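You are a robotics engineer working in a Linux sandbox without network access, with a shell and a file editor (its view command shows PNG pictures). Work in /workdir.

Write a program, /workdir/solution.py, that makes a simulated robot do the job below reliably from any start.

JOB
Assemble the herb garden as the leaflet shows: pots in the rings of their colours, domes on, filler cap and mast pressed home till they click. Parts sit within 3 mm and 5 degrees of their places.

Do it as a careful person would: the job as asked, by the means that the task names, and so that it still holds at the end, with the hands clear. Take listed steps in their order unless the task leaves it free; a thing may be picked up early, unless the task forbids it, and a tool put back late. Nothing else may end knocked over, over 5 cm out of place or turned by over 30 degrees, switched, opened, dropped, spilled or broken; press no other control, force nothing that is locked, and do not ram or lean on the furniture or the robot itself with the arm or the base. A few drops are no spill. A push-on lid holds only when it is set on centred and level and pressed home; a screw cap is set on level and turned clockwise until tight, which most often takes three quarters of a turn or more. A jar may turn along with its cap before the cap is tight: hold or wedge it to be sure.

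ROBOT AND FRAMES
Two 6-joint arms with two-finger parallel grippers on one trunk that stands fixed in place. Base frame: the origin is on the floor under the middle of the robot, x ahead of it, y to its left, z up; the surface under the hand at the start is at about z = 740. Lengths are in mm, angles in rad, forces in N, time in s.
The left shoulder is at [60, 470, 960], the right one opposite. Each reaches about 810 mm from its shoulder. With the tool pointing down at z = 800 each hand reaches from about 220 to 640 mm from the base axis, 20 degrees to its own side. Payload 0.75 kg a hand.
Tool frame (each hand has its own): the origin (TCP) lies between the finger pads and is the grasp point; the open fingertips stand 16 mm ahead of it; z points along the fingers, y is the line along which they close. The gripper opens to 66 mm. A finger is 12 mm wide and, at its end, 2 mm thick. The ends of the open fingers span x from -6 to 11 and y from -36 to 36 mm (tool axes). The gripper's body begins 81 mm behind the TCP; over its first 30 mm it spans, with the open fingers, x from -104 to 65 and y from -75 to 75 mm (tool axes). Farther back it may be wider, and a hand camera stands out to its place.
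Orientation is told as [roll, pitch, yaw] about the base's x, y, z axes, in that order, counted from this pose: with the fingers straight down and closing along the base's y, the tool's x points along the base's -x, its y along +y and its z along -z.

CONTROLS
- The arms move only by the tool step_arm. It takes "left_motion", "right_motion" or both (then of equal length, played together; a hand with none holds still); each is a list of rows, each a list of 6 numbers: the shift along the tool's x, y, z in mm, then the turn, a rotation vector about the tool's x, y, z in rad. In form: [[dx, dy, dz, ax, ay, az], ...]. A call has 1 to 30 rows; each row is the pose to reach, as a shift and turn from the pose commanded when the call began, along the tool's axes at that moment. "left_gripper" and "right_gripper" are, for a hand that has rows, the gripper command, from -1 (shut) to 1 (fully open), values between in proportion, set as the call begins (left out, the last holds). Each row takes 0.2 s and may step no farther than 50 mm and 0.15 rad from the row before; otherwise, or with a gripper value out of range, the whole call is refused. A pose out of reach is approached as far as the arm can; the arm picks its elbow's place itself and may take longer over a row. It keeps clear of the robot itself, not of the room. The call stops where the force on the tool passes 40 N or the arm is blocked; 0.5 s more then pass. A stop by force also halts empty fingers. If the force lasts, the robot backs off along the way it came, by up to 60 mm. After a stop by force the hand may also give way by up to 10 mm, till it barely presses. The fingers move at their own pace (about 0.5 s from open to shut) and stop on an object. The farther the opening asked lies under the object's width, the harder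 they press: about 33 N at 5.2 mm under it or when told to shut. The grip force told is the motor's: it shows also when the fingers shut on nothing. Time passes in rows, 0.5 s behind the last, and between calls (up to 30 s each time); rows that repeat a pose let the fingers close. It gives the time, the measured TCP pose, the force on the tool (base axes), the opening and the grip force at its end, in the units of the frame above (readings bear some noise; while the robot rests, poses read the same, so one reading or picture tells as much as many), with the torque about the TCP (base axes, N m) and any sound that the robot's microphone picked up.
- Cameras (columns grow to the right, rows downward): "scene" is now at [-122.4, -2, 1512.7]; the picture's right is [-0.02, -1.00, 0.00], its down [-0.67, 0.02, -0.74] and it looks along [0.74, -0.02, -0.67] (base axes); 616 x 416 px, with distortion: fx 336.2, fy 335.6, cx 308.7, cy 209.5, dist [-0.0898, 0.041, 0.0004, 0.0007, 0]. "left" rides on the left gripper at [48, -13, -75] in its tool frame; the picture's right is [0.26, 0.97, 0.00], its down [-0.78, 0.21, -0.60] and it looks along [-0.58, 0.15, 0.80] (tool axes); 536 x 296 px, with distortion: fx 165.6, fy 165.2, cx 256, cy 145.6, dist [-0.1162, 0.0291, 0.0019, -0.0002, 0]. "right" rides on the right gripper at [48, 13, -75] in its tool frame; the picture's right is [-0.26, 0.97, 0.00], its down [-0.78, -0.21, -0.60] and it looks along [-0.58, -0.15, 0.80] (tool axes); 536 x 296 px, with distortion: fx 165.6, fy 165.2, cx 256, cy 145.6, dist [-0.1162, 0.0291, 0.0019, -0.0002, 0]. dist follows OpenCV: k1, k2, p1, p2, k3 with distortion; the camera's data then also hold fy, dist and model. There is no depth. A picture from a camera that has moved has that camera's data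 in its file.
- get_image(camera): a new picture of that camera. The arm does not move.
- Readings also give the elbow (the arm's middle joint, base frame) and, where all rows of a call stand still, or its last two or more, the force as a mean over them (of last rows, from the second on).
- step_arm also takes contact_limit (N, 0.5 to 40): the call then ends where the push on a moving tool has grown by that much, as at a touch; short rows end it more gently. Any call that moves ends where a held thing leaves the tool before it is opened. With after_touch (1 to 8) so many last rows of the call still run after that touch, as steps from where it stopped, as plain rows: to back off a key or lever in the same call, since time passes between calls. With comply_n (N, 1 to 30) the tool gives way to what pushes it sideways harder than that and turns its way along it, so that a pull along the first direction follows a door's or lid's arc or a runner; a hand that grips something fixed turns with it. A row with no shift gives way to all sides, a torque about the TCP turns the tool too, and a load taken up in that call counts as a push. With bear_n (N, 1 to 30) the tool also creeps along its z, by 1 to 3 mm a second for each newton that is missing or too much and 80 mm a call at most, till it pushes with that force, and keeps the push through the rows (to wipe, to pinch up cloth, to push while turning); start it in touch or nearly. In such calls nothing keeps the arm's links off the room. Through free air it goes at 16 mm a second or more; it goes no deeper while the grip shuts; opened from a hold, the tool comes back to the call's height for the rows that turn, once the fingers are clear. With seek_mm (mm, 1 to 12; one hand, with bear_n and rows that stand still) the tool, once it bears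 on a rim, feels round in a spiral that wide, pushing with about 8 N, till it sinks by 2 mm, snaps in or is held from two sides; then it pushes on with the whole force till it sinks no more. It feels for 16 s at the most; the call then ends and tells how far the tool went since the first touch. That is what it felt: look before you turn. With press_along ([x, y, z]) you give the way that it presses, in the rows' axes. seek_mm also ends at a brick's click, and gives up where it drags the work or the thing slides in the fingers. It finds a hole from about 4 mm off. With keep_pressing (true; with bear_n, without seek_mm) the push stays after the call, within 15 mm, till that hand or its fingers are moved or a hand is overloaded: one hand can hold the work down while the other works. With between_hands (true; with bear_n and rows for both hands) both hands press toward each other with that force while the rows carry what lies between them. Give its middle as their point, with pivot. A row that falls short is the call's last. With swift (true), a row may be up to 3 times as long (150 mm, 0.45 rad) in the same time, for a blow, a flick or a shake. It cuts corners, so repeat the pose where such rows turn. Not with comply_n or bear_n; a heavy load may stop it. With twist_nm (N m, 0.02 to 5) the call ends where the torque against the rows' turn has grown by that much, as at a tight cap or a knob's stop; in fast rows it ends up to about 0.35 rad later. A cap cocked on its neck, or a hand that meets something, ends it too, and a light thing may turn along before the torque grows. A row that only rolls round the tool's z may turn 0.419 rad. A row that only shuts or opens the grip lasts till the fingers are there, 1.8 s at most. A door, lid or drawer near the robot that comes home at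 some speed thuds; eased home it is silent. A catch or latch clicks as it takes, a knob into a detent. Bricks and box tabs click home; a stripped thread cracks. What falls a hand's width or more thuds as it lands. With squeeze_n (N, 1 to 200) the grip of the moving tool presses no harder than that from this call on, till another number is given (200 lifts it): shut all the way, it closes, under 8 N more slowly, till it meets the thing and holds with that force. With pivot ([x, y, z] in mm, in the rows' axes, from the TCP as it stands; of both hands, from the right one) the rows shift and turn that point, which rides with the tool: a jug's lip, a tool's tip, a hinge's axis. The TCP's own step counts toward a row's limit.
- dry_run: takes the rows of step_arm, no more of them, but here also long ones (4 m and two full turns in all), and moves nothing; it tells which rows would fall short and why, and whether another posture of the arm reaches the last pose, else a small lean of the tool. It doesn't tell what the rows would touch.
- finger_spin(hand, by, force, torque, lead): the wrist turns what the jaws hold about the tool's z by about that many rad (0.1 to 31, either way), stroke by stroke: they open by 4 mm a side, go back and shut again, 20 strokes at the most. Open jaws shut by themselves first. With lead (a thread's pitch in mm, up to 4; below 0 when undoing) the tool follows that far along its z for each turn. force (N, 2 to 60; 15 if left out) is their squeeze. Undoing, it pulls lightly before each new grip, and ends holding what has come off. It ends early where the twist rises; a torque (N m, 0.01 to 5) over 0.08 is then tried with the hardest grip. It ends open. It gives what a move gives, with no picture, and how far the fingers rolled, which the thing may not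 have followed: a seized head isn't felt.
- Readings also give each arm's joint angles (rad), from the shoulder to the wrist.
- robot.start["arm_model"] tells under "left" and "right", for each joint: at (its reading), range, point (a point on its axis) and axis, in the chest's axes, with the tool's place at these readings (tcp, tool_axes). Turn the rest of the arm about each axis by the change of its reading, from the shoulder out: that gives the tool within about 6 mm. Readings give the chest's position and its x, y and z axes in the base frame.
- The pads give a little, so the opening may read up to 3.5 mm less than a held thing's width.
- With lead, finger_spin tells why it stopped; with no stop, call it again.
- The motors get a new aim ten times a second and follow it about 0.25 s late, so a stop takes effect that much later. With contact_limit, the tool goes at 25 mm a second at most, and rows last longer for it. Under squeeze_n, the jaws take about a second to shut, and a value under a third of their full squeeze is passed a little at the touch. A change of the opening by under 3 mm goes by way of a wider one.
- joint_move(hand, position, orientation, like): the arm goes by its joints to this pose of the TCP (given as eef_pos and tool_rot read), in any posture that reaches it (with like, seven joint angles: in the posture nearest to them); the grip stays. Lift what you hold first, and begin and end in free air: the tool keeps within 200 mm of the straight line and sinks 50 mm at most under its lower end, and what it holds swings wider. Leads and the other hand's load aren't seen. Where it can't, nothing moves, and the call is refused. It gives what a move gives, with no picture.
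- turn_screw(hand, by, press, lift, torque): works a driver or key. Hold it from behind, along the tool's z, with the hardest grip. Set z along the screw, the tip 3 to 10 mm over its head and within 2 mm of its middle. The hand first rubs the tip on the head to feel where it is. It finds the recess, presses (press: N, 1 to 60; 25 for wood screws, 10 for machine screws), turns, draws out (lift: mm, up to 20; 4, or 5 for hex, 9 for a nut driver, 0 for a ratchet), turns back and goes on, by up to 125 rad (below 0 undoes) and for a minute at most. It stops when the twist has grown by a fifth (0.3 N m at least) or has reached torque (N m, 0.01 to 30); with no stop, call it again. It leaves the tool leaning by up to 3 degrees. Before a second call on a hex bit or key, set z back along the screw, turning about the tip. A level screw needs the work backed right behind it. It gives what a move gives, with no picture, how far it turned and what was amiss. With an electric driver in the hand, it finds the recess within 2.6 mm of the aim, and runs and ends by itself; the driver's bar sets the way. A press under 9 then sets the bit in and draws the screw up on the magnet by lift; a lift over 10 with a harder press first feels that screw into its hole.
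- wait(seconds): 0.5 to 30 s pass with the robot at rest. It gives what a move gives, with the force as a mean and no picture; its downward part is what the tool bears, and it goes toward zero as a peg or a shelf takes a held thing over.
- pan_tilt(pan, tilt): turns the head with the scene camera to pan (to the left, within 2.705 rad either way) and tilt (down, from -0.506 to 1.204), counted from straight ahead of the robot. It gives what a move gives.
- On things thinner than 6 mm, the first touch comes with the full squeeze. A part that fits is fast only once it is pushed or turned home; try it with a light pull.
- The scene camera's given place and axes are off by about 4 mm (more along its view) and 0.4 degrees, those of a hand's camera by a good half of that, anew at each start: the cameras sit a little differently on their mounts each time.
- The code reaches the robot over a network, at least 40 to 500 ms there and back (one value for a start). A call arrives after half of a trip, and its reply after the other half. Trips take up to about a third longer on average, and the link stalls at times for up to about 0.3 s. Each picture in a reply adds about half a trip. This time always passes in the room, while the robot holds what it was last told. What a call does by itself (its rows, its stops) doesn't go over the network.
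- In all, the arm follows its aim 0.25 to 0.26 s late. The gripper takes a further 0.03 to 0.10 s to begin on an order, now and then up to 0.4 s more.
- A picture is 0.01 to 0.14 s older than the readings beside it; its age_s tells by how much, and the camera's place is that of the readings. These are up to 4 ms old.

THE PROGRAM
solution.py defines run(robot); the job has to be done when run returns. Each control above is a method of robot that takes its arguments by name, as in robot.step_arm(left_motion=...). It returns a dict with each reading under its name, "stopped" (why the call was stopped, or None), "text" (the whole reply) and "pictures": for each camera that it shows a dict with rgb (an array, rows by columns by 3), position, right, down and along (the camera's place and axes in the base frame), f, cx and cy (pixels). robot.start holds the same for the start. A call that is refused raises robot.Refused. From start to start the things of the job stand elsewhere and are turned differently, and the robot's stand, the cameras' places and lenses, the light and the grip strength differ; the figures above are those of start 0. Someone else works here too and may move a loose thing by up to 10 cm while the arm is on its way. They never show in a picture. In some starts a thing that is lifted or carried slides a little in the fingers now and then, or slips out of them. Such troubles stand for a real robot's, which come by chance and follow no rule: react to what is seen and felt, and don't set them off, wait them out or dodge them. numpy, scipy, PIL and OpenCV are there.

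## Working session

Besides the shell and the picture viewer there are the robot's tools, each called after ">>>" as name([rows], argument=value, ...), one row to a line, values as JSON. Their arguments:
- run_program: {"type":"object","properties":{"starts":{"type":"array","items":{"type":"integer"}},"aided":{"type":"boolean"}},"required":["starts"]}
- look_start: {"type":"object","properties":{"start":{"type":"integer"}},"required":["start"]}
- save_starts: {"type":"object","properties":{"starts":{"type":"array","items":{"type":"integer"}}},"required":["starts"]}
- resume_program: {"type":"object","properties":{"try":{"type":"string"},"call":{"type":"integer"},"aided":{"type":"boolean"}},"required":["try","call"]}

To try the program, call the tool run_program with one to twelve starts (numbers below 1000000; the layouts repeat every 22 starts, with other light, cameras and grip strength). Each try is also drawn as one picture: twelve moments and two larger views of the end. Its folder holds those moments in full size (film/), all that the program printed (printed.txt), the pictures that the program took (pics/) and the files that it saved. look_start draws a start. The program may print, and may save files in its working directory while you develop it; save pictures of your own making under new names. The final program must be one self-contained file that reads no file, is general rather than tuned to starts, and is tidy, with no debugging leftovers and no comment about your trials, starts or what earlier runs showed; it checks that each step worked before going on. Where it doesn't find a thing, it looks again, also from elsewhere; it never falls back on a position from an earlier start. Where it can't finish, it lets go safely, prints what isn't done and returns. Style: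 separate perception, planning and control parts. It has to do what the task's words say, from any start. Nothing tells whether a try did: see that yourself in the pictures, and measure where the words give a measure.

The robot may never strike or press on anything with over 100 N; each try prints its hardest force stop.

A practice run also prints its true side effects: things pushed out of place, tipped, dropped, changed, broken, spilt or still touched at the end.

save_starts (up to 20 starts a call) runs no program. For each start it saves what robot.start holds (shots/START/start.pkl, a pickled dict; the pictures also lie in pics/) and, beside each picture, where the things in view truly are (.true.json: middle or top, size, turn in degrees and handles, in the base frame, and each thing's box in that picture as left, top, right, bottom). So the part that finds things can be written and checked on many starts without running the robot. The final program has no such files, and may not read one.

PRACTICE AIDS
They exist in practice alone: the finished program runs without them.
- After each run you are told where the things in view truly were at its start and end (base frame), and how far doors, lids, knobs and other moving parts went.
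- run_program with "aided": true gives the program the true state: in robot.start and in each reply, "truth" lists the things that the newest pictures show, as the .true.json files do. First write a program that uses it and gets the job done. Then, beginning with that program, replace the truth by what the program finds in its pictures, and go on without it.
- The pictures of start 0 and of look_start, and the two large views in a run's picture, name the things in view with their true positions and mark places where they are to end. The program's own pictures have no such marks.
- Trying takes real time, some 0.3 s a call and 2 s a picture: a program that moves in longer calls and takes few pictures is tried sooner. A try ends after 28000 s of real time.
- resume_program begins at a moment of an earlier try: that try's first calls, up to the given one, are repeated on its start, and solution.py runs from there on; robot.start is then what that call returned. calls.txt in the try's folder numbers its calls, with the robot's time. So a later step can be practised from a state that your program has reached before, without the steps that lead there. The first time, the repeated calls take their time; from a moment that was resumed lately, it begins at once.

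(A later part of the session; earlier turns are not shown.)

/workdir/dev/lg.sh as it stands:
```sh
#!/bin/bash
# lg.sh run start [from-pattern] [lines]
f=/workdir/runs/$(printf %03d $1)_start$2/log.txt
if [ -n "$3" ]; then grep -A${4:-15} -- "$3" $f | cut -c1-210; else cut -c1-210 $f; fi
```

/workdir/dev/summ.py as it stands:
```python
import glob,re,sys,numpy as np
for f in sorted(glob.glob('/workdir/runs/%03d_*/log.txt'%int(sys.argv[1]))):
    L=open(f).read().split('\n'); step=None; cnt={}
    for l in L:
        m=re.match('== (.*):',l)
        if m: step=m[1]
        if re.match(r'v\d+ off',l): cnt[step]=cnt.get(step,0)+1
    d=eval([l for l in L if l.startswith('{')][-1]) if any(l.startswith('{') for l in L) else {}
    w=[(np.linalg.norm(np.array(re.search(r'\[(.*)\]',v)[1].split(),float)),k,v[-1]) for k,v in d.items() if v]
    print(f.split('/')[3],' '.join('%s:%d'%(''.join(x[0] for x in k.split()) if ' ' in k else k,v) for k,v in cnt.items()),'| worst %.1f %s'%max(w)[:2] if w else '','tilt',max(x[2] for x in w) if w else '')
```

```bash
cd /workdir/dev; python summ.py 28; ./lg.sh 28 314 "== mast" 60
```

```text
028_start313 float:6 deck:14 cap:9 gp:3 yp:4 pp:5 gd:5 yd:5 pd:8 mast:8 lamp:18 | worst 1.9 yellow pot tilt 2
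028_start314 float:4 deck1:7 cap:6 gp:6 yp:10 pp:8 gd:12 yd:6 pd:10 mast:31 mast1:7 lamp:18 | worst 2.2 purple dome tilt 2
028_start315 float:6 deck:9 cap:5 gp:4 yp:5 pp:4 gd:7 yd:5 pd:3 mast:11 lamp:12 | worst 3.1 green pot tilt 2
028_start316 float:4 deck:5 cap:4 gp:6 yp:5 pp:5 gd:4 yd:4 pd:10 mast:13 lamp:31 lamp1:1 lamp2:1 lamp3:11 | worst 1.9 yellow dome tilt 2
028_start317 float:3 deck:14 cap:4 gp:4 yp:6 pp:4 gd:7 yd:7 pd:10 mast:10 lamp:14 | worst 3.0 purple pot tilt 2
028_start318 float:24 float1:4 deck:5 cap:8 gp:3 yp:5 pp:5 gd:5 yd:6 pd:9 mast:11 lamp:10 | worst 1.7 yellow pot tilt 2
028_start319 float:13 deck:11 cap:6 gp:4 yp:8 pp:8 gd:8 yd:7 pd:5 mast:8 lamp1:3 lamp2:8 lamp3:11 lamp4:6 lamp5:8 | worst 3.0 green pot tilt 0
028_start320 float:27 deck:7 cap:5 gp:6 yp:4 pp:5 gd:9 yd:5 pd:6 mast:10 lamp1:7 | worst 2.2 purple dome tilt 2
028_start321 float:4 deck:27 deck1:12 cap:5 gp:4 yp:5 pp:10 gd:7 yd:7 pd:8 mast:12 lamp:7 | worst 2.1 green pot tilt 2
028_start322 float:4 deck:10 cap:4 gp:7 yp:6 pp:5 gd:9 yd:4 pd:5 mast:21 lamp:12 | worst 2.3 purple pot tilt 2
028_start323 float:23 deck1:11 cap:18 gp:4 yp:9 pp:17 gd:7 yd:7 pd:12 mast:9 lamp:12 lamp1:28 | worst 2.4 purple pot tilt 2
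028_start324 float:6 deck:11 cap:4 gp:4 yp:6 pp:6 gd:10 yd:4 pd:4 mast:7 lamp:17 | worst 1.4 green pot tilt 2
== mast: call 364, t=649
v165 close_in mast [-1.18 -0.93 -0.41 -0.05 0.43 0.2 ] lean 45 holder 0.91/74 | mast 0.79/78 | mast 0.86/92 | mast 0.72/96
v166 holds mast opening 15.2 tilt 0.5 slip [-0.21 -1.39 0.4 ] 0.7 mast 0.64/72 | mast 0.68/82
v167 holds mast opening 15.2 tilt 2.3 slip [ 2.25 0.89 -1.89] 2.0 mast 0.56/59 | mast 0.67/69 | mast 0.64/67
v168 off [ 0.37 1.61 69.31] rot [ 0.36 -0.16 0.29] F [0.5, 0.6, 0.5] trough 0.95/172 | mast 0.86/160 TRUE [ 1.16 1.96 67. ] tilt 1
v169 off [ 1.56 1.17 67.31] rot [-0.01 -0.19 0.1 ] F [-0.4, 0.7, 0.8] trough 0.96/146 | mast 0.73/119 | mast 0.73/120 TRUE [ 1.45 1. 65. ] tilt 0
v170 holds mast opening 15.2 tilt 0.9 slip [ 0.01 -0.03 -0.02] 0.2 mast 0.70/80 | mast 0.73/82
v171 off [ 2.15 -1.13 60.21] rot [-0.24 0.13 0.21] F [1.4, 1.0, 1.2] trough 0.97/140 | mast 0.77/126 | mast 0.76/125 TRUE [ 2.03 -0.91 58. ] tilt 0
v172 off [ 1.71 -0.26 53.11] rot [0.11 0.26 0.02] F [-0.2, 0.9, 0.3] trough 0.96/136 | mast 0.74/111 | mast 0.86/120 TRUE [-0.17 -0.54 52. ] tilt 0
v173 off [ 1.1 -1.2 52.72] rot [-0.17 0.18 -0.36] F [1.3, 0.2, 1.9] trough 0.90/142 | mast 0.78/114 | mast 0.81/115 TRUE [-1.79 -2.08 51. ] tilt 1
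v174 off [ 2.07 1.41 50.77] rot [-0.44 0.27 -0.29] F [-2.4, -1.7, -0.7] trough 0.90/142 | mast 0.81/115 TRUE [-1.71 1.08 49. ] tilt 1
v175 off [ 1.99 0.22 48.18] rot [-0.27 0.34 -0.21] F [2.2, 2.5, -0.3] trough 0.88/140 | mast 0.80/116 TRUE [-1.13 -0.83 46. ] tilt 1
v176 off [ 1.46 -0.28 48.53] rot [-0.19 0.37 -0.18] F [3.1, 2.4, 0.1] trough 0.88/141 | mast 0.78/115 | mast 0.87/115 TRUE [-2.08 -1.12 47. ] tilt 1
v177 off [ 2.29 -0.54 50.85] rot [-0.15 0.16 -0.11] F [1.8, 2.3, 0.2] trough 0.88/141 | mast 0.77/112 | mast 0.85/113 TRUE [-1.79 -2.08 49. ] tilt 1
v178 off [ 1.68 -2.1 54.21] rot [-0.03 0.29 -0.08] F [1.7, 1.2, 1.0] trough 0.89/144 | mast 0.81/119 TRUE [-2.16 -4.28 53. ] tilt 1
v179 off [-2. -1.76 56.03] rot [ 0.43 0.1 -0.15] F [2.6, 2.1, 0.3] trough 0.88/143 | mast 0.82/117 TRUE [-4.37 -3.91 55. ] tilt 1
v180 off [ 0.13 0.36 54.4 ] rot [ 0.26 -0.16 -0.5 ] F [1.6, 1.1, 0.4] trough 0.86/139 | mast 0.85/116 TRUE [-2.45 -3.33 52. ] tilt 2
v181 off [ 0.98 0.91 53.35] rot [-0.01 -1.31 -0.1 ] F [1.6, 0.4, 0.0] trough 0.87/185 | mast 0.77/175 | mast 0.78/175 TRUE [-2.45 -3.33 52. ] tilt 2
v182 holds mast opening 15.1 tilt 0.6 slip [ 0.46 0.29 -0.45] 0.5 mast 0.83/88
v183 off [-3.18 2.65 51.08] rot [ 0.63 -0.81 -0.05] F [-2.9, -1.7, 3.5] trough 0.94/177 | mast 0.74/169 | mast 0.74/169 TRUE [-5.24 -1.04 50. ] tilt 1
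v184 off [-0.37 1.22 59.49] rot [ 0.11 -0.05 0.25] F [-1.0, -1.6, -0.4] trough 0.95/184 | mast 0.80/173 | mast 0.80/173 TRUE [-3.33 -0.46 59. ] tilt 0
v185 off [-3.21 2.49 59.86] rot [ 0.53 -0.26 0.26] F [1.1, 1.4, 1.6] trough 0.95/182 | mast 0.75/163 | mast 0.75/163 TRUE [-5.54 -0.09 59. ] tilt 1
v186 off [-1.18 0.63 57.31] rot [ 0.19 -0.14 0.22] F [1.1, 0.8, 0.0] trough 0.95/184 | mast 0.78/171 | mast 0.78/171 TRUE [-4. -1.71 57. ] tilt 0
v187 off [-1.53 -0.16 55.8 ] rot [0.33 0.11 0.08] F [0.6, 1.2, 0.0] trough 0.94/179 | mast 0.78/171 | mast 0.77/170 TRUE [-4. -1.71 55. ] tilt 0
v188 off [ 0.06 -0.96 52.63] rot [0.16 0.12 0.26] F [1.9, 0.8, 0.7] trough 0.95/180 | mast 0.75/168 | mast 0.77/173 TRUE [-2.75 -2.37 52. ] tilt 1
v189 off [ 2.27 -0.95 50.04] rot [-0.48 0.02 -0. ] F [1.4, 0.7, 0.0] trough 0.96/133 | mast 0.79/109 | mast 0.80/111 TRUE [-2.45 -3.33 51. ] tilt 1
v190 off [ 2.15 -0.24 50.87] rot [-0.41 0.25 -0.3 ] F [1.7, 1.6, 0.9] trough 0.88/137 | mast 0.82/117 TRUE [-2.08 -1.12 52. ] tilt 0
v191 off [ 0.37 1.09 51.99] rot [-0.16 0.02 -0.11] F [1.8, 0.6, -0.9] trough 0.87/141 | mast 0.82/116 TRUE [-3.33 -0.46 53. ] tilt 0
v192 off [ 0.88 0.96 50.17] rot [-0.17 -0.11 -0.09] F [-0.1, 0.6, -1.1] trough 0.87/181 | mast 0.73/170 | mast 0.75/170 TRUE [-2.08 -1.12 52. ] tilt 0
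v193 holds mast opening 15.1 tilt 0.9 slip [-0.38 -0.11 0.42] 0.4 mast 0.81/87
v194 off [ 1.7 2.19 47.64] rot [-0.84 -0.56 -0.04] F [2.7, 1.4, 7.6] trough 0.94/169 | mast 0.72/163 | mast 0.70/161 TRUE [-4. -1.71 50. ] tilt 0
v195 off [ 1.58 -2.72 51.35] rot [-0.23 0.32 0.22] F [2.0, 1.8, -0.8] trough 0.95/173 | mast 0.74/166 | mast 0.73/165 TRUE [-2.45 -3.33 52. ] tilt 0
v196 off [-2.24 0.67 55.41] rot [ 0.56 -0.09 0.09] F [0.6, 1.2, 0.8] trough 0.95/174 | mast 0.77/167 | mast 0.77/167 TRUE [-5.24 -1.04 56. ] tilt 1
v197 off [-0.65 -0.12 56.33] rot [ 0.09 0.25 -0.26] F [-0.3, -0.7, 0.0] trough 0.95/175 | mast 0.78/168 | mast 0.78/168 TRUE [-4.95 -2. 57. ] tilt 0
v198 off [-3.17 -0.73 58.68] rot [ 0.06 0.57 -0.17] F [0.1, -0.2, 0.2] trough 0.96/143 | mast 0.90/125 TRUE [-4.95 -2. 57. ] tilt 0
v199 off [-5.4 4.48 65.74] rot [ 0.3 1.04 -1.54] F [5.0, 3.7, -0.2] trough 0.93/150 | mast 0.78/116 | mast 0.79/117 TRUE [-3.92 1.46 61. ] tilt 1
v200 off [-28.83 16.8 98.71] rot [ 1.86 3.69 -5.06] F [4.2, 3.9, 0.7] trough 0.96/154 | mast 0.82/128 TRUE [-9.42 9.18 75. ] tilt 4
v201 off [-195.75 151.48 299.41] rot [ 9.42 11.82 -15.24] F [5.6, 3.0, 0.1] trough 0.95/153 | mast 0.53/55 | mast 0.52/62 TRUE [ -7.08 39.18 116. ] tilt 11
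mast, attempt 1: the mast is not seen in the hand
SETBACK trough 0.96/153 | mast 0.16/17 | mast 0.18/17
v203 holds mast opening 15.1 tilt 24.9 slip [-1.34 -0.63 1.64] 3.4 mast 0.71/72 | mast 0.91/96 | mast 0.92/99
While backing off: no clear way for the right arm
== mast1: call 456, t=790
v204 search ['trough', 'holder'] missing []
v205 holds mast opening 15.1 tilt 1.8 slip [ 0.71 -0.34 1.65] 2.1 mast 0.72/76 | mast 0.72/77
v206 off [ 3.91 -4.55 69.37] rot [-0.8 1.19 -0.05] F [1.0, -0.1, 0.8] trough 0.95/169 | mast 0.83/152 TRUE [ 7.48 1.8 67. ] tilt 2
v207 off [11.98 -1.35 66.24] rot [-2.52 0.57 -0.6 ] F [-0.5, -0.2, 0.3] trough 0.95/145 | mast 0.88/128 TRUE [ 7.48 1.8 66. ] tilt 2
v208 holds mast opening 15.1 tilt 0.2 slip [-0.15 -0.04 0.16] 0.2 mast 0.76/82 | mast 0.71/73
v209 off [-0.02 3.15 60.18] rot [ 0.17 0.02 -0.38] F [1.5, 0.3, 1.7] trough 0.95/147 | mast 0.93/130 TRUE [ 0.57 3.87 61. ] tilt 0
v210 off [-0.64 -0.37 56.62] rot [-0.07 -0.19 0.13] F [1.6, 1.2, 1.0] trough 0.94/140 | mast 0.94/134 TRUE [-1.42 0.13 56. ] tilt 0
v211 off [ 0.13 -0.43 54.85] rot [-0.25 -0.25 0.15] F [-0.3, -0.1, 0.3] trough 0.95/182 | mast 0.78/179 | mast 0.76/174 TRUE [-0.17 -0.54 54. ] tilt 0
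v212 holds mast opening 15.1 tilt 2.2 slip [ 0.34 0.15 -0.28] 0.3 mast 0.78/85 | mast 0.82/85
v213 off [ 1.15 0.76 41.37] rot [-0.58 -0.28 0.43] F [0.9, 1.9, 1.8] trough 0.94/175 | mast 0.68/153 | mast 0.69/154 TRUE [-0.46 0.42 40. ] tilt 0
v214 holds mast opening 15.1 tilt 1.9 slip [0.18 0.04 0.06] 0.4 mast 0.77/84 | mast 0.80/84
v215 off [1.59 1.87 5.25] rot [-1.18 -0.3 0.12] F [0.1, -1.2, 1.5] trough 0.94/175 | mast 0.62/129 | mast 0.62/130 TRUE [-1.71 1.08 3. ] tilt 0
[478 step_arm] ['heard: snap']
== lamp: call 482, t=851
v219 close_in lamp [-0.66 -0.68 0.89 -0.22 -0.57 -0.05] lean 49 lamp 0.85/122 | lamp 0.87/168 | lamp 0.79/131
v220 holds lamp opening 23.2 tilt 0.9 slip [-0.12 -0.21 0.14] 0.6 lamp 0.79/99 | lamp 0.75/98
v221 holds lamp opening 23.5 tilt 0.8 slip [ 1.42 -0.31 -0.01] 0.7 lamp 0.79/95 | lamp 0.80/96
v222 off [-0.9 0.86 47.52] rot [-0.03 -1.71 0.19] F [-0.1, 0.8, 0.7] trough 0.73/83 | mast 0.81/108 | lamp 0.86/149 TRUE [ 0.42 -0.59 46. ] tilt 2
v223 off [-0.17 0.71 46.93] rot [ 0.17 -2. -0.22] F [-1.3, 1.0, -0.6] trough 0.77/152 | mast 0.90/163 | lamp 0.61/100 | lamp 0.61/100 TRUE [ 0.13 0.36 45. ] tilt 2
v224 holds lamp opening 23.5 tilt 0.7 slip [ 0.01 -0.16 -0.06] 0.3 lamp 0.79/94 | lamp 0.78/94
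v225 off [ 0.03 0.24 38.34] rot [-0.25 0.1 -0.26] F [0.3, -0.5, 0.5] trough 0.77/153 | mast 0.86/154 | lamp 0.56/100 | lamp 0.57/101 TRUE [ 0.13 0.36 37. ] tilt 0
v226 off [ 1.87 0.67 32.01] rot [-0.19 0.03 -0.32] F [-0.5, 1.6, -0.4] trough 0.78/156 | mast 0.90/156 | lamp 0.66/126 | lamp 0.66/127 TRUE [ 2.04 0.95 31. ] tilt 0
v227 off [ 1.6 -0.29 32.88] rot [ 0.19 0.21 -0.13] F [-1.9, 3.1, -1.3] trough 0.78/157 | mast 0.85/151 | lamp 0.65/122 | lamp 0.65/122 TRUE [ 2.33 -0.01 32. ] tilt 0
v228 off [ 2.67 0.39 33.05] rot [-0.29 -0.14 -0.28] F [0.8, -2.4, 1.2] trough 0.79/159 | mast 0.83/149 | lamp 0.65/125 | lamp 0.66/128 TRUE [ 3.29 0.28 32. ] tilt 0
v229 off [-0.88 1.25 33.31] rot [-0.13 0. 0.25] F [1.6, -3.0, 0.8] trough 0.78/157 | mast 0.83/148 | lamp 0.62/114 | lamp 0.62/114 TRUE [-0.16 1.32 32. ] tilt 0
v230 off [-0.47 -0.82 27.84] rot [ 0.54 0.53 -0.25] F [1.6, -3.1, -0.4] trough 0.78/159 | mast 0.88/150 | lamp 0.68/136 | lamp 0.69/137 TRUE [ 0.42 -0.59 27. ] tilt 1
v231 off [-0.04 -0.79 27.28] rot [ 0.46 0.49 -0.22] F [2.1, -2.8, -1.7] trough 0.63/64 | mast 0.66/76 | lamp 0.93/165 TRUE [ 0.42 -0.59 26. ] tilt 1
v232 holds lamp opening 23.5 tilt 2.7 slip [0. 0.03 0.14] 0.2 lamp 0.81/98
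v233 off [ 0.08 -0.87 19.38] rot [-0.14 0.23 0.11] F [0.7, -2.9, -0.2] trough 0.62/59 | mast 0.83/101 | lamp 0.93/159 TRUE [ 0.42 -0.59 19. ] tilt 0
v234 holds lamp opening 23.5 tilt 2.1 slip [-0.05 0.01 0.09] 0.1 lamp 0.79/96 | lamp 0.79/96
v235 off [ 0.36 -0.25 9.64] rot [-0.79 0.13 0.22] F [0.1, 0.2, 0.2] trough 0.61/57 | mast 0.82/87 | lamp 0.92/149 TRUE [ 0.42 -0.59 9. ] tilt 0
v236 off [-0.34 -1.29 41.74] rot [-0.19 -0.07 0.15] F [1.1, -0.8, -0.3] trough 0.70/79 | mast 0.80/108 | lamp 0.89/159 TRUE [-0.24 -1.84 41. ] tilt 1
v237 off [ 0.38 -0.86 36.97] rot [-0.26 -0.38 0.01] F [0.1, -1.7, 0.2] trough 0.67/70 | mast 0.82/104 | lamp 0.89/161 TRUE [ 0.71 -1.55 36. ] tilt 1
v238 off [ 1.85 -0.13 39.57] rot [-0.55 -0.31 -0.03] F [0.4, -1.0, 0.4] trough 0.69/73 | mast 0.87/113 | lamp 0.90/162 TRUE [ 1.38 -0.3 38. ] tilt 1
v239 off [ 0.86 -0.15 35.6 ] rot [-0.25 -0.05 -0.18] F [0.7, -0.6, 0.5] trough 0.65/66 | mast 0.81/104 | lamp 0.90/163 TRUE [ 0.42 -0.59 35. ] tilt 1
v240 off [-0.43 -0.14 33.08] rot [ 0.03 0.01 -0.12] F [0.1, 0.4, 0.5] trough 0.78/156 | mast 0.90/158 | lamp 0.60/109 | lamp 0.66/122 TRUE [-0.54 -0.88 32. ] tilt 1
v241 holds lamp opening 23.5 tilt 2.2 slip [-0.01 -0. 0.04] 0.1 lamp 0.79/96 | lamp 0.79/97
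v242 off [ 0.21 0.1 22.41] rot [-0.32 -0.57 0.03] F [-1.3, 1.1, 1.2] trough 0.78/156 | mast 0.83/141 | lamp 0.68/139 | lamp 0.70/142 TRUE [ 0.13 0.36 20. ] tilt 0
v243 holds lamp opening 23.5 tilt 2.8 slip [-0. 0.05 0. ] 0.0 lamp 0.84/92
v244 off [0.05 0.26 2.09] rot [ 0.23 -0.03 -0.04] F [-1.7, 2.6, 1.0] trough 0.76/131 | mast 0.91/120 | lamp 0.73/148 | lamp 0.74/149 TRUE [0.13 0.36 0. ] tilt 1
v245 seated [-0.82 -0.36 0.12 1.72 -0.32 0.18] trough 0.76/126 | mast 0.90/115 | lamp 0.75/180 | lamp 0.76/184
The herb garden is assembled.
{'float': 'TRUE [ 0.35 -0.51 0. ] tilt 0', 'deck': 'TRUE [-0.77 0.49 0. ] tilt 0', 'cap': 'TRUE [-0.12 0.88 0.2 ] tilt 0', 'green pot': 'TRUE [-1.08 1.14 -0.5 ] tilt 0', 'yellow pot': 'TRUE [-0.99 0.43 -0.5 ] t
real 1970 s
```

```bash
cd /workdir/dev; ./lg.sh 28 318 "== float" 45; echo; ./lg.sh 28 320 "== float" 40
```

```text
== float: call 32, t=84
v14 search ['cap'] missing ['cap']
v15 search ['cap'] missing ['cap']
v16 search ['cap'] missing []
v21 close_in float [ 0.7 0.14 0.34 0.23 -0.08 -0.19] lean 20 float 0.97/141 | float 1.00/143 | float 0.96/137 | float 0.99/141 | float 0.98/140
v22 holds float opening 8.4 tilt 0.9 slip [-0.49 -0.48 -0.22] 0.6 float 0.98/123
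v23 off [-0.21 3.53 34.29] rot [-0.5 0.18 0.06] F [1.2, 1.3, 1.0] trough 0.90/213 | float 0.96/119 TRUE [ 0.1 2.79 34. ] tilt 1
v24 off [ 0.34 -0.14 14.77] rot [-0.05 0.27 0.04] F [2.5, 1.3, 0.7] trough 0.86/193 | float 0.85/100 TRUE [ 0.79 -1.15 15. ] tilt 1
v25 off [-1.9 2.44 10.14] rot [-0.26 0.17 0.09] F [-0.5, -1.2, 7.8] trough 0.85/192 | float 0.84/105 TRUE [-1.7 1.46 11. ] tilt 1
v26 off [-1.19 0.15 18.31] rot [-0.36 0.7 -0.09] F [3.6, 1.8, 1.1] trough 0.88/203 | float 0.90/113 TRUE [-0.36 -0.33 19. ] tilt 1
v27 off [0.05 0.58 9.18] rot [-0.34 0.31 -0.01] F [6.6, 4.8, 0.5] trough 0.85/191 | float 0.81/88 TRUE [ 0.62 -0.16 9. ] tilt 2
v28 off [-0.15 0.77 7.95] rot [-0.78 0.75 0.03] F [1.3, 0.7, 0.9] trough 0.86/191 | float 0.85/92 TRUE [-0.54 0.65 7. ] tilt 2
v29 off [-1.71 1.69 21.44] rot [ 0.61 -0.61 -0.03] F [1.6, 1.1, 0.7] trough 0.88/197 | float 0.89/109 TRUE [-0.36 -0.33 21. ] tilt 3
v30 off [-1.41 1.26 23.32] rot [ 0.47 -0.4 -0.03] F [-4.6, -4.1, -0.2] trough 0.87/198 | float 0.92/113 TRUE [-0.36 -0.33 23. ] tilt 3
v31 off [-0.77 0.38 20.54] rot [ 0.17 -0.11 0. ] F [-4.7, -3.2, 0.8] trough 0.88/200 | float 0.88/109 TRUE [-0.19 -1.32 20. ] tilt 3
v32 off [-1.4 2.49 19.83] rot [-0.05 -0.5 -0.01] F [-1.3, -2.5, 1.7] trough 0.89/200 | float 0.90/111 TRUE [-0.54 0.65 19. ] tilt 3
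v33 off [ 0.2 0.02 14.43] rot [0.09 0.07 0.05] F [-4.9, -3.2, 0.8] trough 0.84/185 | float 0.88/99 TRUE [ 0.79 -1.15 14. ] tilt 2
v34 off [-0.83 2.18 3.71] rot [ 0.12 -0.62 0.14] F [1.0, 0.5, 1.9] trough 0.87/199 | float 0.83/85 TRUE [-0.36 -0.33 3. ] tilt 3
v35 off [ 1.08 -0.6 16.2 ] rot [ 0.31 0.33 -0.32] F [-1.2, -1.2, 0.6] trough 0.85/189 | float 0.89/99 TRUE [ 1.95 -1.96 16. ] tilt 2
v36 off [0.15 1.06 5.15] rot [-0.23 0.02 -0.23] F [-2.3, -0.9, 1.0] trough 0.85/197 | float 0.87/91 TRUE [ 0.62 -0.16 4. ] tilt 2
v37 off [-0.62 0.54 19.2 ] rot [-0. 0.53 -0.27] F [0.2, 1.2, 1.4] trough 0.88/200 | float 0.86/106 TRUE [ 0.62 -0.16 19. ] tilt 2
v38 off [ 0.12 2.96 16.37] rot [-0.07 -0.26 0.02] F [3.3, 1.5, 0.8] trough 0.86/190 | float 0.87/99 TRUE [ 1.26 1.98 16. ] tilt 2
v39 off [-0.54 1.61 15.01] rot [ 0.14 -0.07 -0.1 ] F [-2.0, -1.4, -0.2] trough 0.88/197 | float 0.87/101 TRUE [ 0.62 -0.16 15. ] tilt 2
v40 off [-3.13 3.9 11.57] rot [ 0.35 -0.15 -0.11] F [2.1, 0.6, 10.1] trough 0.85/190 | float 0.86/105 TRUE [-1.87 2.45 12. ] tilt 2
v41 off [-1.68 1.7 21.24] rot [-0.29 0.14 -0.19] F [2.6, 2.4, 1.3] trough 0.88/201 | float 0.88/106 TRUE [-0.54 0.65 21. ] tilt 2
v42 off [-1.2 -0.09 13.49] rot [ 0.05 -0.07 0.18] F [1.6, 0.9, 0.7] trough 0.85/191 | float 0.89/103 TRUE [-0.19 -1.32 13. ] tilt 2
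v43 off [-2.94 2.74 10.7 ] rot [ 0.85 -0.96 -0.03] F [1.2, 0.5, 5.3] trough 0.86/196 | float 0.85/107 TRUE [-1.52 0.48 11. ] tilt 3
v44 off [ 0.79 -1.59 21.64] rot [-0.43 0.48 0.01] F [-3.1, -3.3, -0.2] trough 0.88/200 | float 0.86/102 TRUE [ 1.14 -3.12 22. ] tilt 1
v45 off [-0.51 -0.54 16.96] rot [0.08 0.02 0.07] F [2.8, 2.3, 0.5] trough 0.87/195 | float 0.90/108 TRUE [ 0.97 -2.13 17. ] tilt 2
v46 off [-3.61 2.94 11.24] rot [ 0.69 -0.9 0.08] F [0.3, 0.1, 4.0] trough 0.86/195 | float 0.87/108 TRUE [-2.51 0.3 12. ] tilt 3
float, attempt 1: the float does not go in
SETBACK
v47 holds float opening 8.5 tilt 0.1 slip [-0.55 0.03 -0.41] 0.9 float 0.88/107
== float1: call 111, t=198
v48 search ['trough', 'holder'] missing []
v49 off [-2.18 2.82 42.6 ] rot [ 0.73 -1.25 0.05] F [1.9, 0.8, 1.6] trough 0.90/207 | float 0.92/115 TRUE [-0.54 0.65 42. ] tilt 3
v50 off [-0.94 1.09 24.48] rot [ 0.25 0.2 -0.17] F [0.9, 1.7, 1.4] trough 0.88/200 | float 0.90/111 TRUE [ 0.62 -0.16 24. ] tilt 2
v51 off [-0.39 0.2 16.02] rot [ 0.14 0.03 -0.17] F [0.7, 0.1, 1.4] trough 0.87/196 | float 0.85/98 TRUE [ 0.79 -1.15 16. ] tilt 2
v52 off [-0.95 1.09 1.06] rot [-0.34 -0.09 0.01] F [-2.2, -2.4, 2.8] trough 0.82/188 | float 0.89/85 TRUE [-0.36 -0.33 0. ] tilt 2
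v53 seated [-1. 1.24 0.24 -0.89 -0.88 -0. ] trough 0.88/205 | float 0.79/102 | float 0.82/105
== drawing: call 125, t=230
v57 close_in trough [-0.41 0.34 0.17 0.18 0.17 -0.02] lean 25 trough 0.91/186 | trough 0.68/101 | trough 0.63/78
v62 close_in trough [-0.6 -0.25 -1.21 -0.1 0.35 0.02] lean 15 trough 0.92/182 | trough 0.96/168 | trough 0.91/144 | trough 0.90/153 | trough 0.92/155
== deck: call 153, t=283
v67 close_in deck [ 0.09 -1.25 -0.28 0.06 0.12 0.03] lean 5 deck 0.94/303 | deck 0.96/265 | deck 0.97/253
v68 holds deck opening 11.5 tilt 0.6 slip [-0.24 -0.07 -0.13] 0.2 deck 0.96/183
v69 holds deck opening 11.5 tilt 0.5 slip [ 0.05 -0.02 0.13] 0.1 deck 0.97/184
v70 off [ 0.53 -0.66 48.36] rot [-0.36 0.54 -0.23] F [-1.6, 0.1, -0.7] trough 0.88/98 | deck 0.84/330 TRUE [ 3.57 -1.8 48. ] tilt 1
v71 off [ 2.16 -1.73 47.05] rot [-0.54 0.78 -0.21] F [-0.1, -1.2, -0.3] trough 0.86/165 | deck 0.92/392 TRUE [ 3.57 -1.8 47. ] tilt 1
v72 holds deck opening 11.5 tilt 0.8 slip [-0.14 -0.53 -0.74] 0.5 deck 0.94/175
v73 off [-0.51 -0.3 38.89] rot [ 0.02 0.01 -0.09] F [0.0, 1.9, -0.5] trough 0.85/155 | deck 0.92/401 TRUE [ 1.84 -0.38 39. ] tilt 0
v74 off [ 0.01 0.12 34.09] rot [-0.12 -0.22 -0.11] F [1.2, -0.9, 0.2] trough 0.85/157 | deck 0.92/409 TRUE [ 1.84 -0.38 34. ] tilt 0
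v75 holds deck opening 11.5 tilt 0.6 slip [0.19 0.6 0.58] 1.0 deck 0.97/161
v76 off [0.95 1.23 0.63] rot [-0.37 0.06 -0.03] F [2.1, -3.7, -0.7] trough 0.66/223 | deck 0.93/295 TRUE [1.43 0.53 1. ] tilt 0
v77 seated [ 0.48 0.84 0.13 -0.27 -0.19 -0.05] trough 0.71/278 | deck 0.92/299
== cap: call 183, t=342
v81 close_in cap [ 0.92 -1.29 0.25 -0.1 -0.26 0.06] lean 5 cap 0.90/84 | cap 0.95/91 | cap 0.92/89
v82 holds cap opening 34.9 tilt 0.4 slip [ 0.1 -0.28 -0.23] 0.3 cap 0.95/67
v83 off [-0.29 -0.81 32.12] rot [ 0.65 0.03 -0.04] F [0.9, 0.5, 1.1] trough 0.94/224 | deck 0.91/216 | cap 0.87/62 TRUE [ 1.32 -0.75 32.2 ] tilt 1
v84 off [ 0.32 -0.24 20.27] rot [0.08 0.16 0. ] F [-0.8, -0.3, 1.3] trough 0.91/209 | deck 0.93/222 | cap 0.80/57 TRUE [ 2.24 -0.34 20.2 ] tilt 1
v85 off [-0.87 0.02 15.28] rot [0.29 0.06 0.02] F [0.8, 0.5, 1.0] trough 0.91/209 | deck 0.91/224 | cap 0.86/62 TRUE [ 0.92 0.17 15.2 ] tilt 1
v86 off [-1.26 -0.02 5.47] rot [0.54 0.08 0.04] F [0.7, 0.7, 1.5] trough 0.93/208 | deck 0.93/232 | cap 0.87/62 TRUE [ 0. -0.24 6.2 ] tilt 1
v87 off [-1.79 0.02 4.62] rot [0.06 0.23 0.04] F [-3.4, -4.2, 0.4] trough 0.92/204 | deck 0.93/226 | cap 0.87/62 TRUE [ 0. -0.24 5.2 ] tilt 1
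v88 off [-1.79 0.64 5.06] rot [ 0.21 -0.31 -0.05] F [3.4, 4.6, -1.7] trough 0.91/204 | deck 0.94/227 | cap 0.84/60 TRUE [-0.4 0.67 5.2 ] tilt 1
v89 off [-1.02 1.37 5.04] rot [ 0.14 -0.08 0.08] F [1.9, 2.8, -2.0] trough 0.91/202 | deck 0.94/230 | cap 0.81/58 TRUE [0.51 1.08 5.2 ] tilt 1
v90 off [-0.6 0.48 4.77] rot [ 0.19 -0.01 0.01] F [0.1, 1.3, -1.3] trough 0.92/208 | deck 0.96/233 | cap 0.86/61 TRUE [0.51 1.08 5.2 ] tilt 1
[210 step_arm] ['heard: snap']
== green pot: call 213, t=393
v94 close_in green pot [ 0.56 0.96 -0.25 0.22 0.31 0.15] lean 31 green pot 0.82/167 | green pot 0.89/168 | green pot 0.91/168
v95 holds green pot opening 53.5 tilt 1.0 slip [-0.2 -0.29 -0.05] 0.3 green pot 0.88/138
v96 off [ 0.24 -3.62 63.68] rot [-0.45 0.16 0.07] F [0.7, 1.1, 1.0] trough 0.97/111 | deck 1.00/92 | green pot 0.61/99 | green pot 0.61/99 TRUE [ 2.15 -2.67 63.5 ] tilt 1
v97 off [ 0.08 1.25 52.61] rot [ 0.02 -0.03 0.15] F [-0.2, 0.6, 0.5] trough 0.98/110 | deck 0.99/92 | green pot 0.60/99 | green pot 0.60/99 TRUE [ 2.35 1.8 52.5 ] tilt 0
v98 off [0.08 0.05 2.62] rot [-0.5 0.15 0.38] F [1.2, 1.2, 1.3] trough 0.96/90 | deck 0.89/77 | green pot 0.79/91 | green pot 0.79/91 TRUE [1.84 0.48 3.5 ] tilt 0
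v99 seated [ 0.45 -0.12 -0.46 -0.1 -0.29 0. ] trough 0.96/178 | deck 0.99/92 | green pot 0.75/108 | green pot 0.75/108
== yellow pot: call 233, t=436
v103 close_in yellow pot [ 0.74 -0.94 -0.04 0.06 -0.17 -0.18] lean 20 yellow pot 0.94/190 | yellow pot 0.91/171 | yellow pot 0.94/171
v104 holds yellow pot opening 53.7 tilt 0.6 slip [ 0.16 -0.28 -0.27] 0.2 yellow pot 0.91/140
v105 off [ 0.66 -3.16 63.79] rot [-0.08 -0.03 0. ] F [0.7, 0.9, 1.9] trough 0.94/130 | deck 0.96/101 | yellow pot 0.62/97 | yellow pot 0.62/97 TRUE [ 1.94 -2.93 63.5 ] tilt 0
v106 off [-0.96 0.37 54.76] rot [ 0.37 -0.25 -0.08] F [0.5, 0.9, 0.4] trough 0.93/131 | deck 0.97/102 | yellow pot 0.66/103 | yellow pot 0.66/103 TRUE [ 0.31 0.73 54.5 ] tilt 0

== float: call 27, t=77
v15 close_in float [-0.4 -0.75 -0.14 -0.14 0.39 -0.08] lean 19 float 0.97/139 | float 0.91/131 | float 0.98/141
v16 holds float opening 8.4 tilt 1.1 slip [-0.53 -0.49 -0.44] 0.8 float 0.97/119
v17 off [-2.5 -1.08 33.95] rot [-0.11 0.53 -0.01] F [1.8, 1.2, 1.8] trough 0.95/196 | float 0.74/91 | float 0.73/90 TRUE [-0.76 -1.35 34. ] tilt 1
v18 off [-1.37 -0.17 22.74] rot [-0.22 -0.13 0.06] F [1.3, 1.0, 2.1] trough 0.93/185 | float 0.77/85 | float 0.78/85 TRUE [ 1.08 -0.57 23. ] tilt 1
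v19 off [-1.53 0.59 15.49] rot [-0.13 -0.07 0.1 ] F [1.2, 0.8, 1.7] trough 0.91/175 | float 0.79/76 | float 0.81/79 TRUE [ 1.08 -0.57 16. ] tilt 2
v20 off [-0.27 -0.7 11.92] rot [-0.09 0.1 0.09] F [2.3, 1.4, 1.3] trough 0.94/181 | float 0.78/64 | float 0.79/67 TRUE [ 2.39 -1.1 12. ] tilt 2
v21 off [-0.84 0.45 4.74] rot [ 0.05 -0.45 -0.07] F [1.3, 1.4, 1.1] trough 0.89/165 | float 0.74/49 | float 0.74/50 TRUE [ 2. -0.18 5. ] tilt 2
v22 off [-0.41 -0.31 21.03] rot [-0.19 0.3 0.06] F [1.8, 1.6, 1.5] trough 0.92/183 | float 0.75/80 | float 0.78/83 TRUE [ 2.39 -1.1 21. ] tilt 3
v23 off [ 0.06 -1.29 16.01] rot [ 0.07 0.12 -0.17] F [1.9, 1.7, 0.4] trough 0.94/180 | float 0.72/65 | float 0.74/67 TRUE [ 2.79 -2.02 16. ] tilt 3
v24 off [ 0.44 -1.45 15.63] rot [-0.02 -0.02 0.05] F [0.5, 0.2, 2.4] trough 0.95/184 | float 0.79/68 | float 0.81/70 TRUE [ 3.18 -2.94 15. ] tilt 3
v25 off [-0.15 -1.29 16.51] rot [-0. 0.07 -0.13] F [-1.3, -1.0, 1.0] trough 0.94/180 | float 0.77/69 | float 0.78/70 TRUE [ 2.79 -2.02 16. ] tilt 3
v26 off [-0.95 -1.32 15.5 ] rot [ 0.11 0.14 -0.02] F [-3.9, -3.3, 0.6] trough 0.95/183 | float 0.76/68 | float 0.76/69 TRUE [ 1.87 -2.41 15. ] tilt 3
v27 off [-2.48 0.42 16.94] rot [-0.02 -0.12 0.14] F [-5.4, -2.9, 0.5] trough 0.93/181 | float 0.77/80 | float 0.77/80 TRUE [ 1.08 -0.57 16. ] tilt 3
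v28 off [-3.53 0.63 17.19] rot [ 0.21 -0.05 0.17] F [1.8, 2.3, 0.8] trough 0.92/179 | float 0.79/82 | float 0.78/81 TRUE [-0.23 -0.04 17. ] tilt 3
v29 off [-1.13 -0.44 14.99] rot [-0.16 0.15 0.1 ] F [1.0, 1.5, 0.1] trough 0.93/178 | float 0.73/65 | float 0.75/67 TRUE [ 1.47 -1.49 15. ] tilt 3
v30 off [-4.56 2.71 11.5 ] rot [ 0.16 -0.6 -0.35] F [-0.4, 0.5, 9.4] trough 0.95/183 | float 0.82/79 TRUE [-1.01 1.8 12. ] tilt 3
v31 off [-1.59 -0.83 21.67] rot [-0.72 0.24 0.01] F [3.0, 1.9, -0.5] trough 0.94/184 | float 0.72/78 | float 0.74/80 TRUE [ 0.55 -1.88 21. ] tilt 2
v32 off [ 0.18 -0.45 14.83] rot [-0.14 0.02 -0.11] F [-0.5, -0.1, 0.8] trough 0.95/183 | float 0.77/64 | float 0.80/65 TRUE [ 2.39 -1.1 14. ] tilt 3
v33 off [-3.75 1.36 11.63] rot [ 0.24 -0.27 -0.31] F [-0.7, -0.8, 7.1] trough 0.96/184 | float 0.75/66 | float 0.78/69 TRUE [-0.23 -0.04 11. ] tilt 3
v34 off [-1.41 0.28 22.67] rot [-0.27 0.02 0.03] F [1.7, 2.0, 1.3] trough 0.95/188 | float 0.82/86 TRUE [ 1.08 -0.57 22. ] tilt 3
v35 off [ 0.54 0.24 17.03] rot [ 0.04 -0.01 -0.24] F [-0.7, -0.6, 0.2] trough 0.96/189 | float 0.76/64 | float 0.77/63 TRUE [ 3.32 -0.71 16. ] tilt 3
v36 off [-4.13 2.64 11.9 ] rot [ 0.19 -0.72 -0.09] F [0.8, 0.1, 6.0] trough 0.96/185 | float 0.83/71 TRUE [-1.01 1.8 12. ] tilt 3
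v37 off [-0.87 1.04 23.3 ] rot [-0.26 0.08 0.05] F [1.1, 0.2, 0.7] trough 0.94/186 | float 0.82/85 TRUE [ 2. -0.18 23. ] tilt 3
v38 off [-0.52 1.26 20.05] rot [-0.11 -0.29 0.28] F [2.3, 0.9, 1.9] trough 0.97/189 | float 0.85/78 TRUE [ 2.92 0.21 19. ] tilt 3
v39 off [-1.05 0.92 18.8 ] rot [ 0.1 -0.26 0.29] F [1.6, 2.1, 0.6] trough 0.96/184 | float 0.79/71 | float 0.76/70 TRUE [ 2. -0.18 18. ] tilt 4
v40 off [-1.75 0.56 19.05] rot [0.26 0.09 0.04] F [0.4, 0.7, 1.0] trough 0.95/187 | float 0.78/72 | float 0.78/72 TRUE [ 2. -0.18 18. ] tilt 4
v41 off [-1.45 2.96 18.55] rot [ 0.06 -0.36 -0.38] F [1.4, 0.2, 2.0] trough 0.96/188 | float 0.78/71 | float 0.80/73 TRUE [ 2.14 2.05 18. ] tilt 4
v42 off [-0.92 1.13 17.54] rot [-0.05 -0.21 0.23] F [1.8, 0.4, 2.1] trough 0.97/188 | float 0.77/65 | float 0.80/68 TRUE [ 2.92 0.21 17. ] tilt 4
v43 off [-0.69 -0.17 0.85] rot [-0.97 -0.07 0.05] F [0.9, 0.4, 2.6] trough 0.89/163 | float 0.79/31 | float 0.79/31 TRUE [ 2.39 -1.1 -0. ] tilt 2
v44 seated [-0.7 -0.34 0.47 -0.13 -0.19 0. ] trough 0.92/231 | float 0.86/70
== drawing: call 99, t=174
v49 close_in trough [ 0.17 0.86 -0.77 -0.09 -0.07 0.06] lean 15 trough 0.93/151 | trough 0.88/141 | trough 0.64/88 | trough 0.71/98
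v52 close_in trough [-0.35 1.18 0.16 -0.02 0.07 -0.23] lean 15 trough 0.96/166 | trough 0.91/105 | trough 0.88/92
== deck: call 125, t=222
v57 close_in deck [ 1.02 -0.76 -0.4 0.05 0.28 0.07] lean 5 deck 0.95/306 | deck 0.96/261 | deck 0.98/242
v58 holds deck opening 11.5 tilt 0.7 slip [ 0.06 -0.09 -0.32] 0.3 deck 0.97/168
v59 holds deck opening 11.5 tilt 0.4 slip [ 0.02 -0.03 0.2 ] 0.1 deck 0.96/167
v60 off [ 0.41 -3.13 45.74] rot [0.55 0.56 0.01] F [0.4, -0.3, 0.4] trough 0.91/97 | deck 0.87/345 TRUE [-0.86 -2.51 43. ] tilt 1
v61 off [-0.35 -3.03 43.88] rot [ 0.46 0.75 -0.08] F [-1.1, 1.1, -0.9] trough 0.89/162 | deck 0.93/409 TRUE [-0.47 -3.43 42. ] tilt 1
v62 holds deck opening 11.5 tilt 0.7 slip [-0.05 0.02 0.13] 0.1 deck 0.94/163
```

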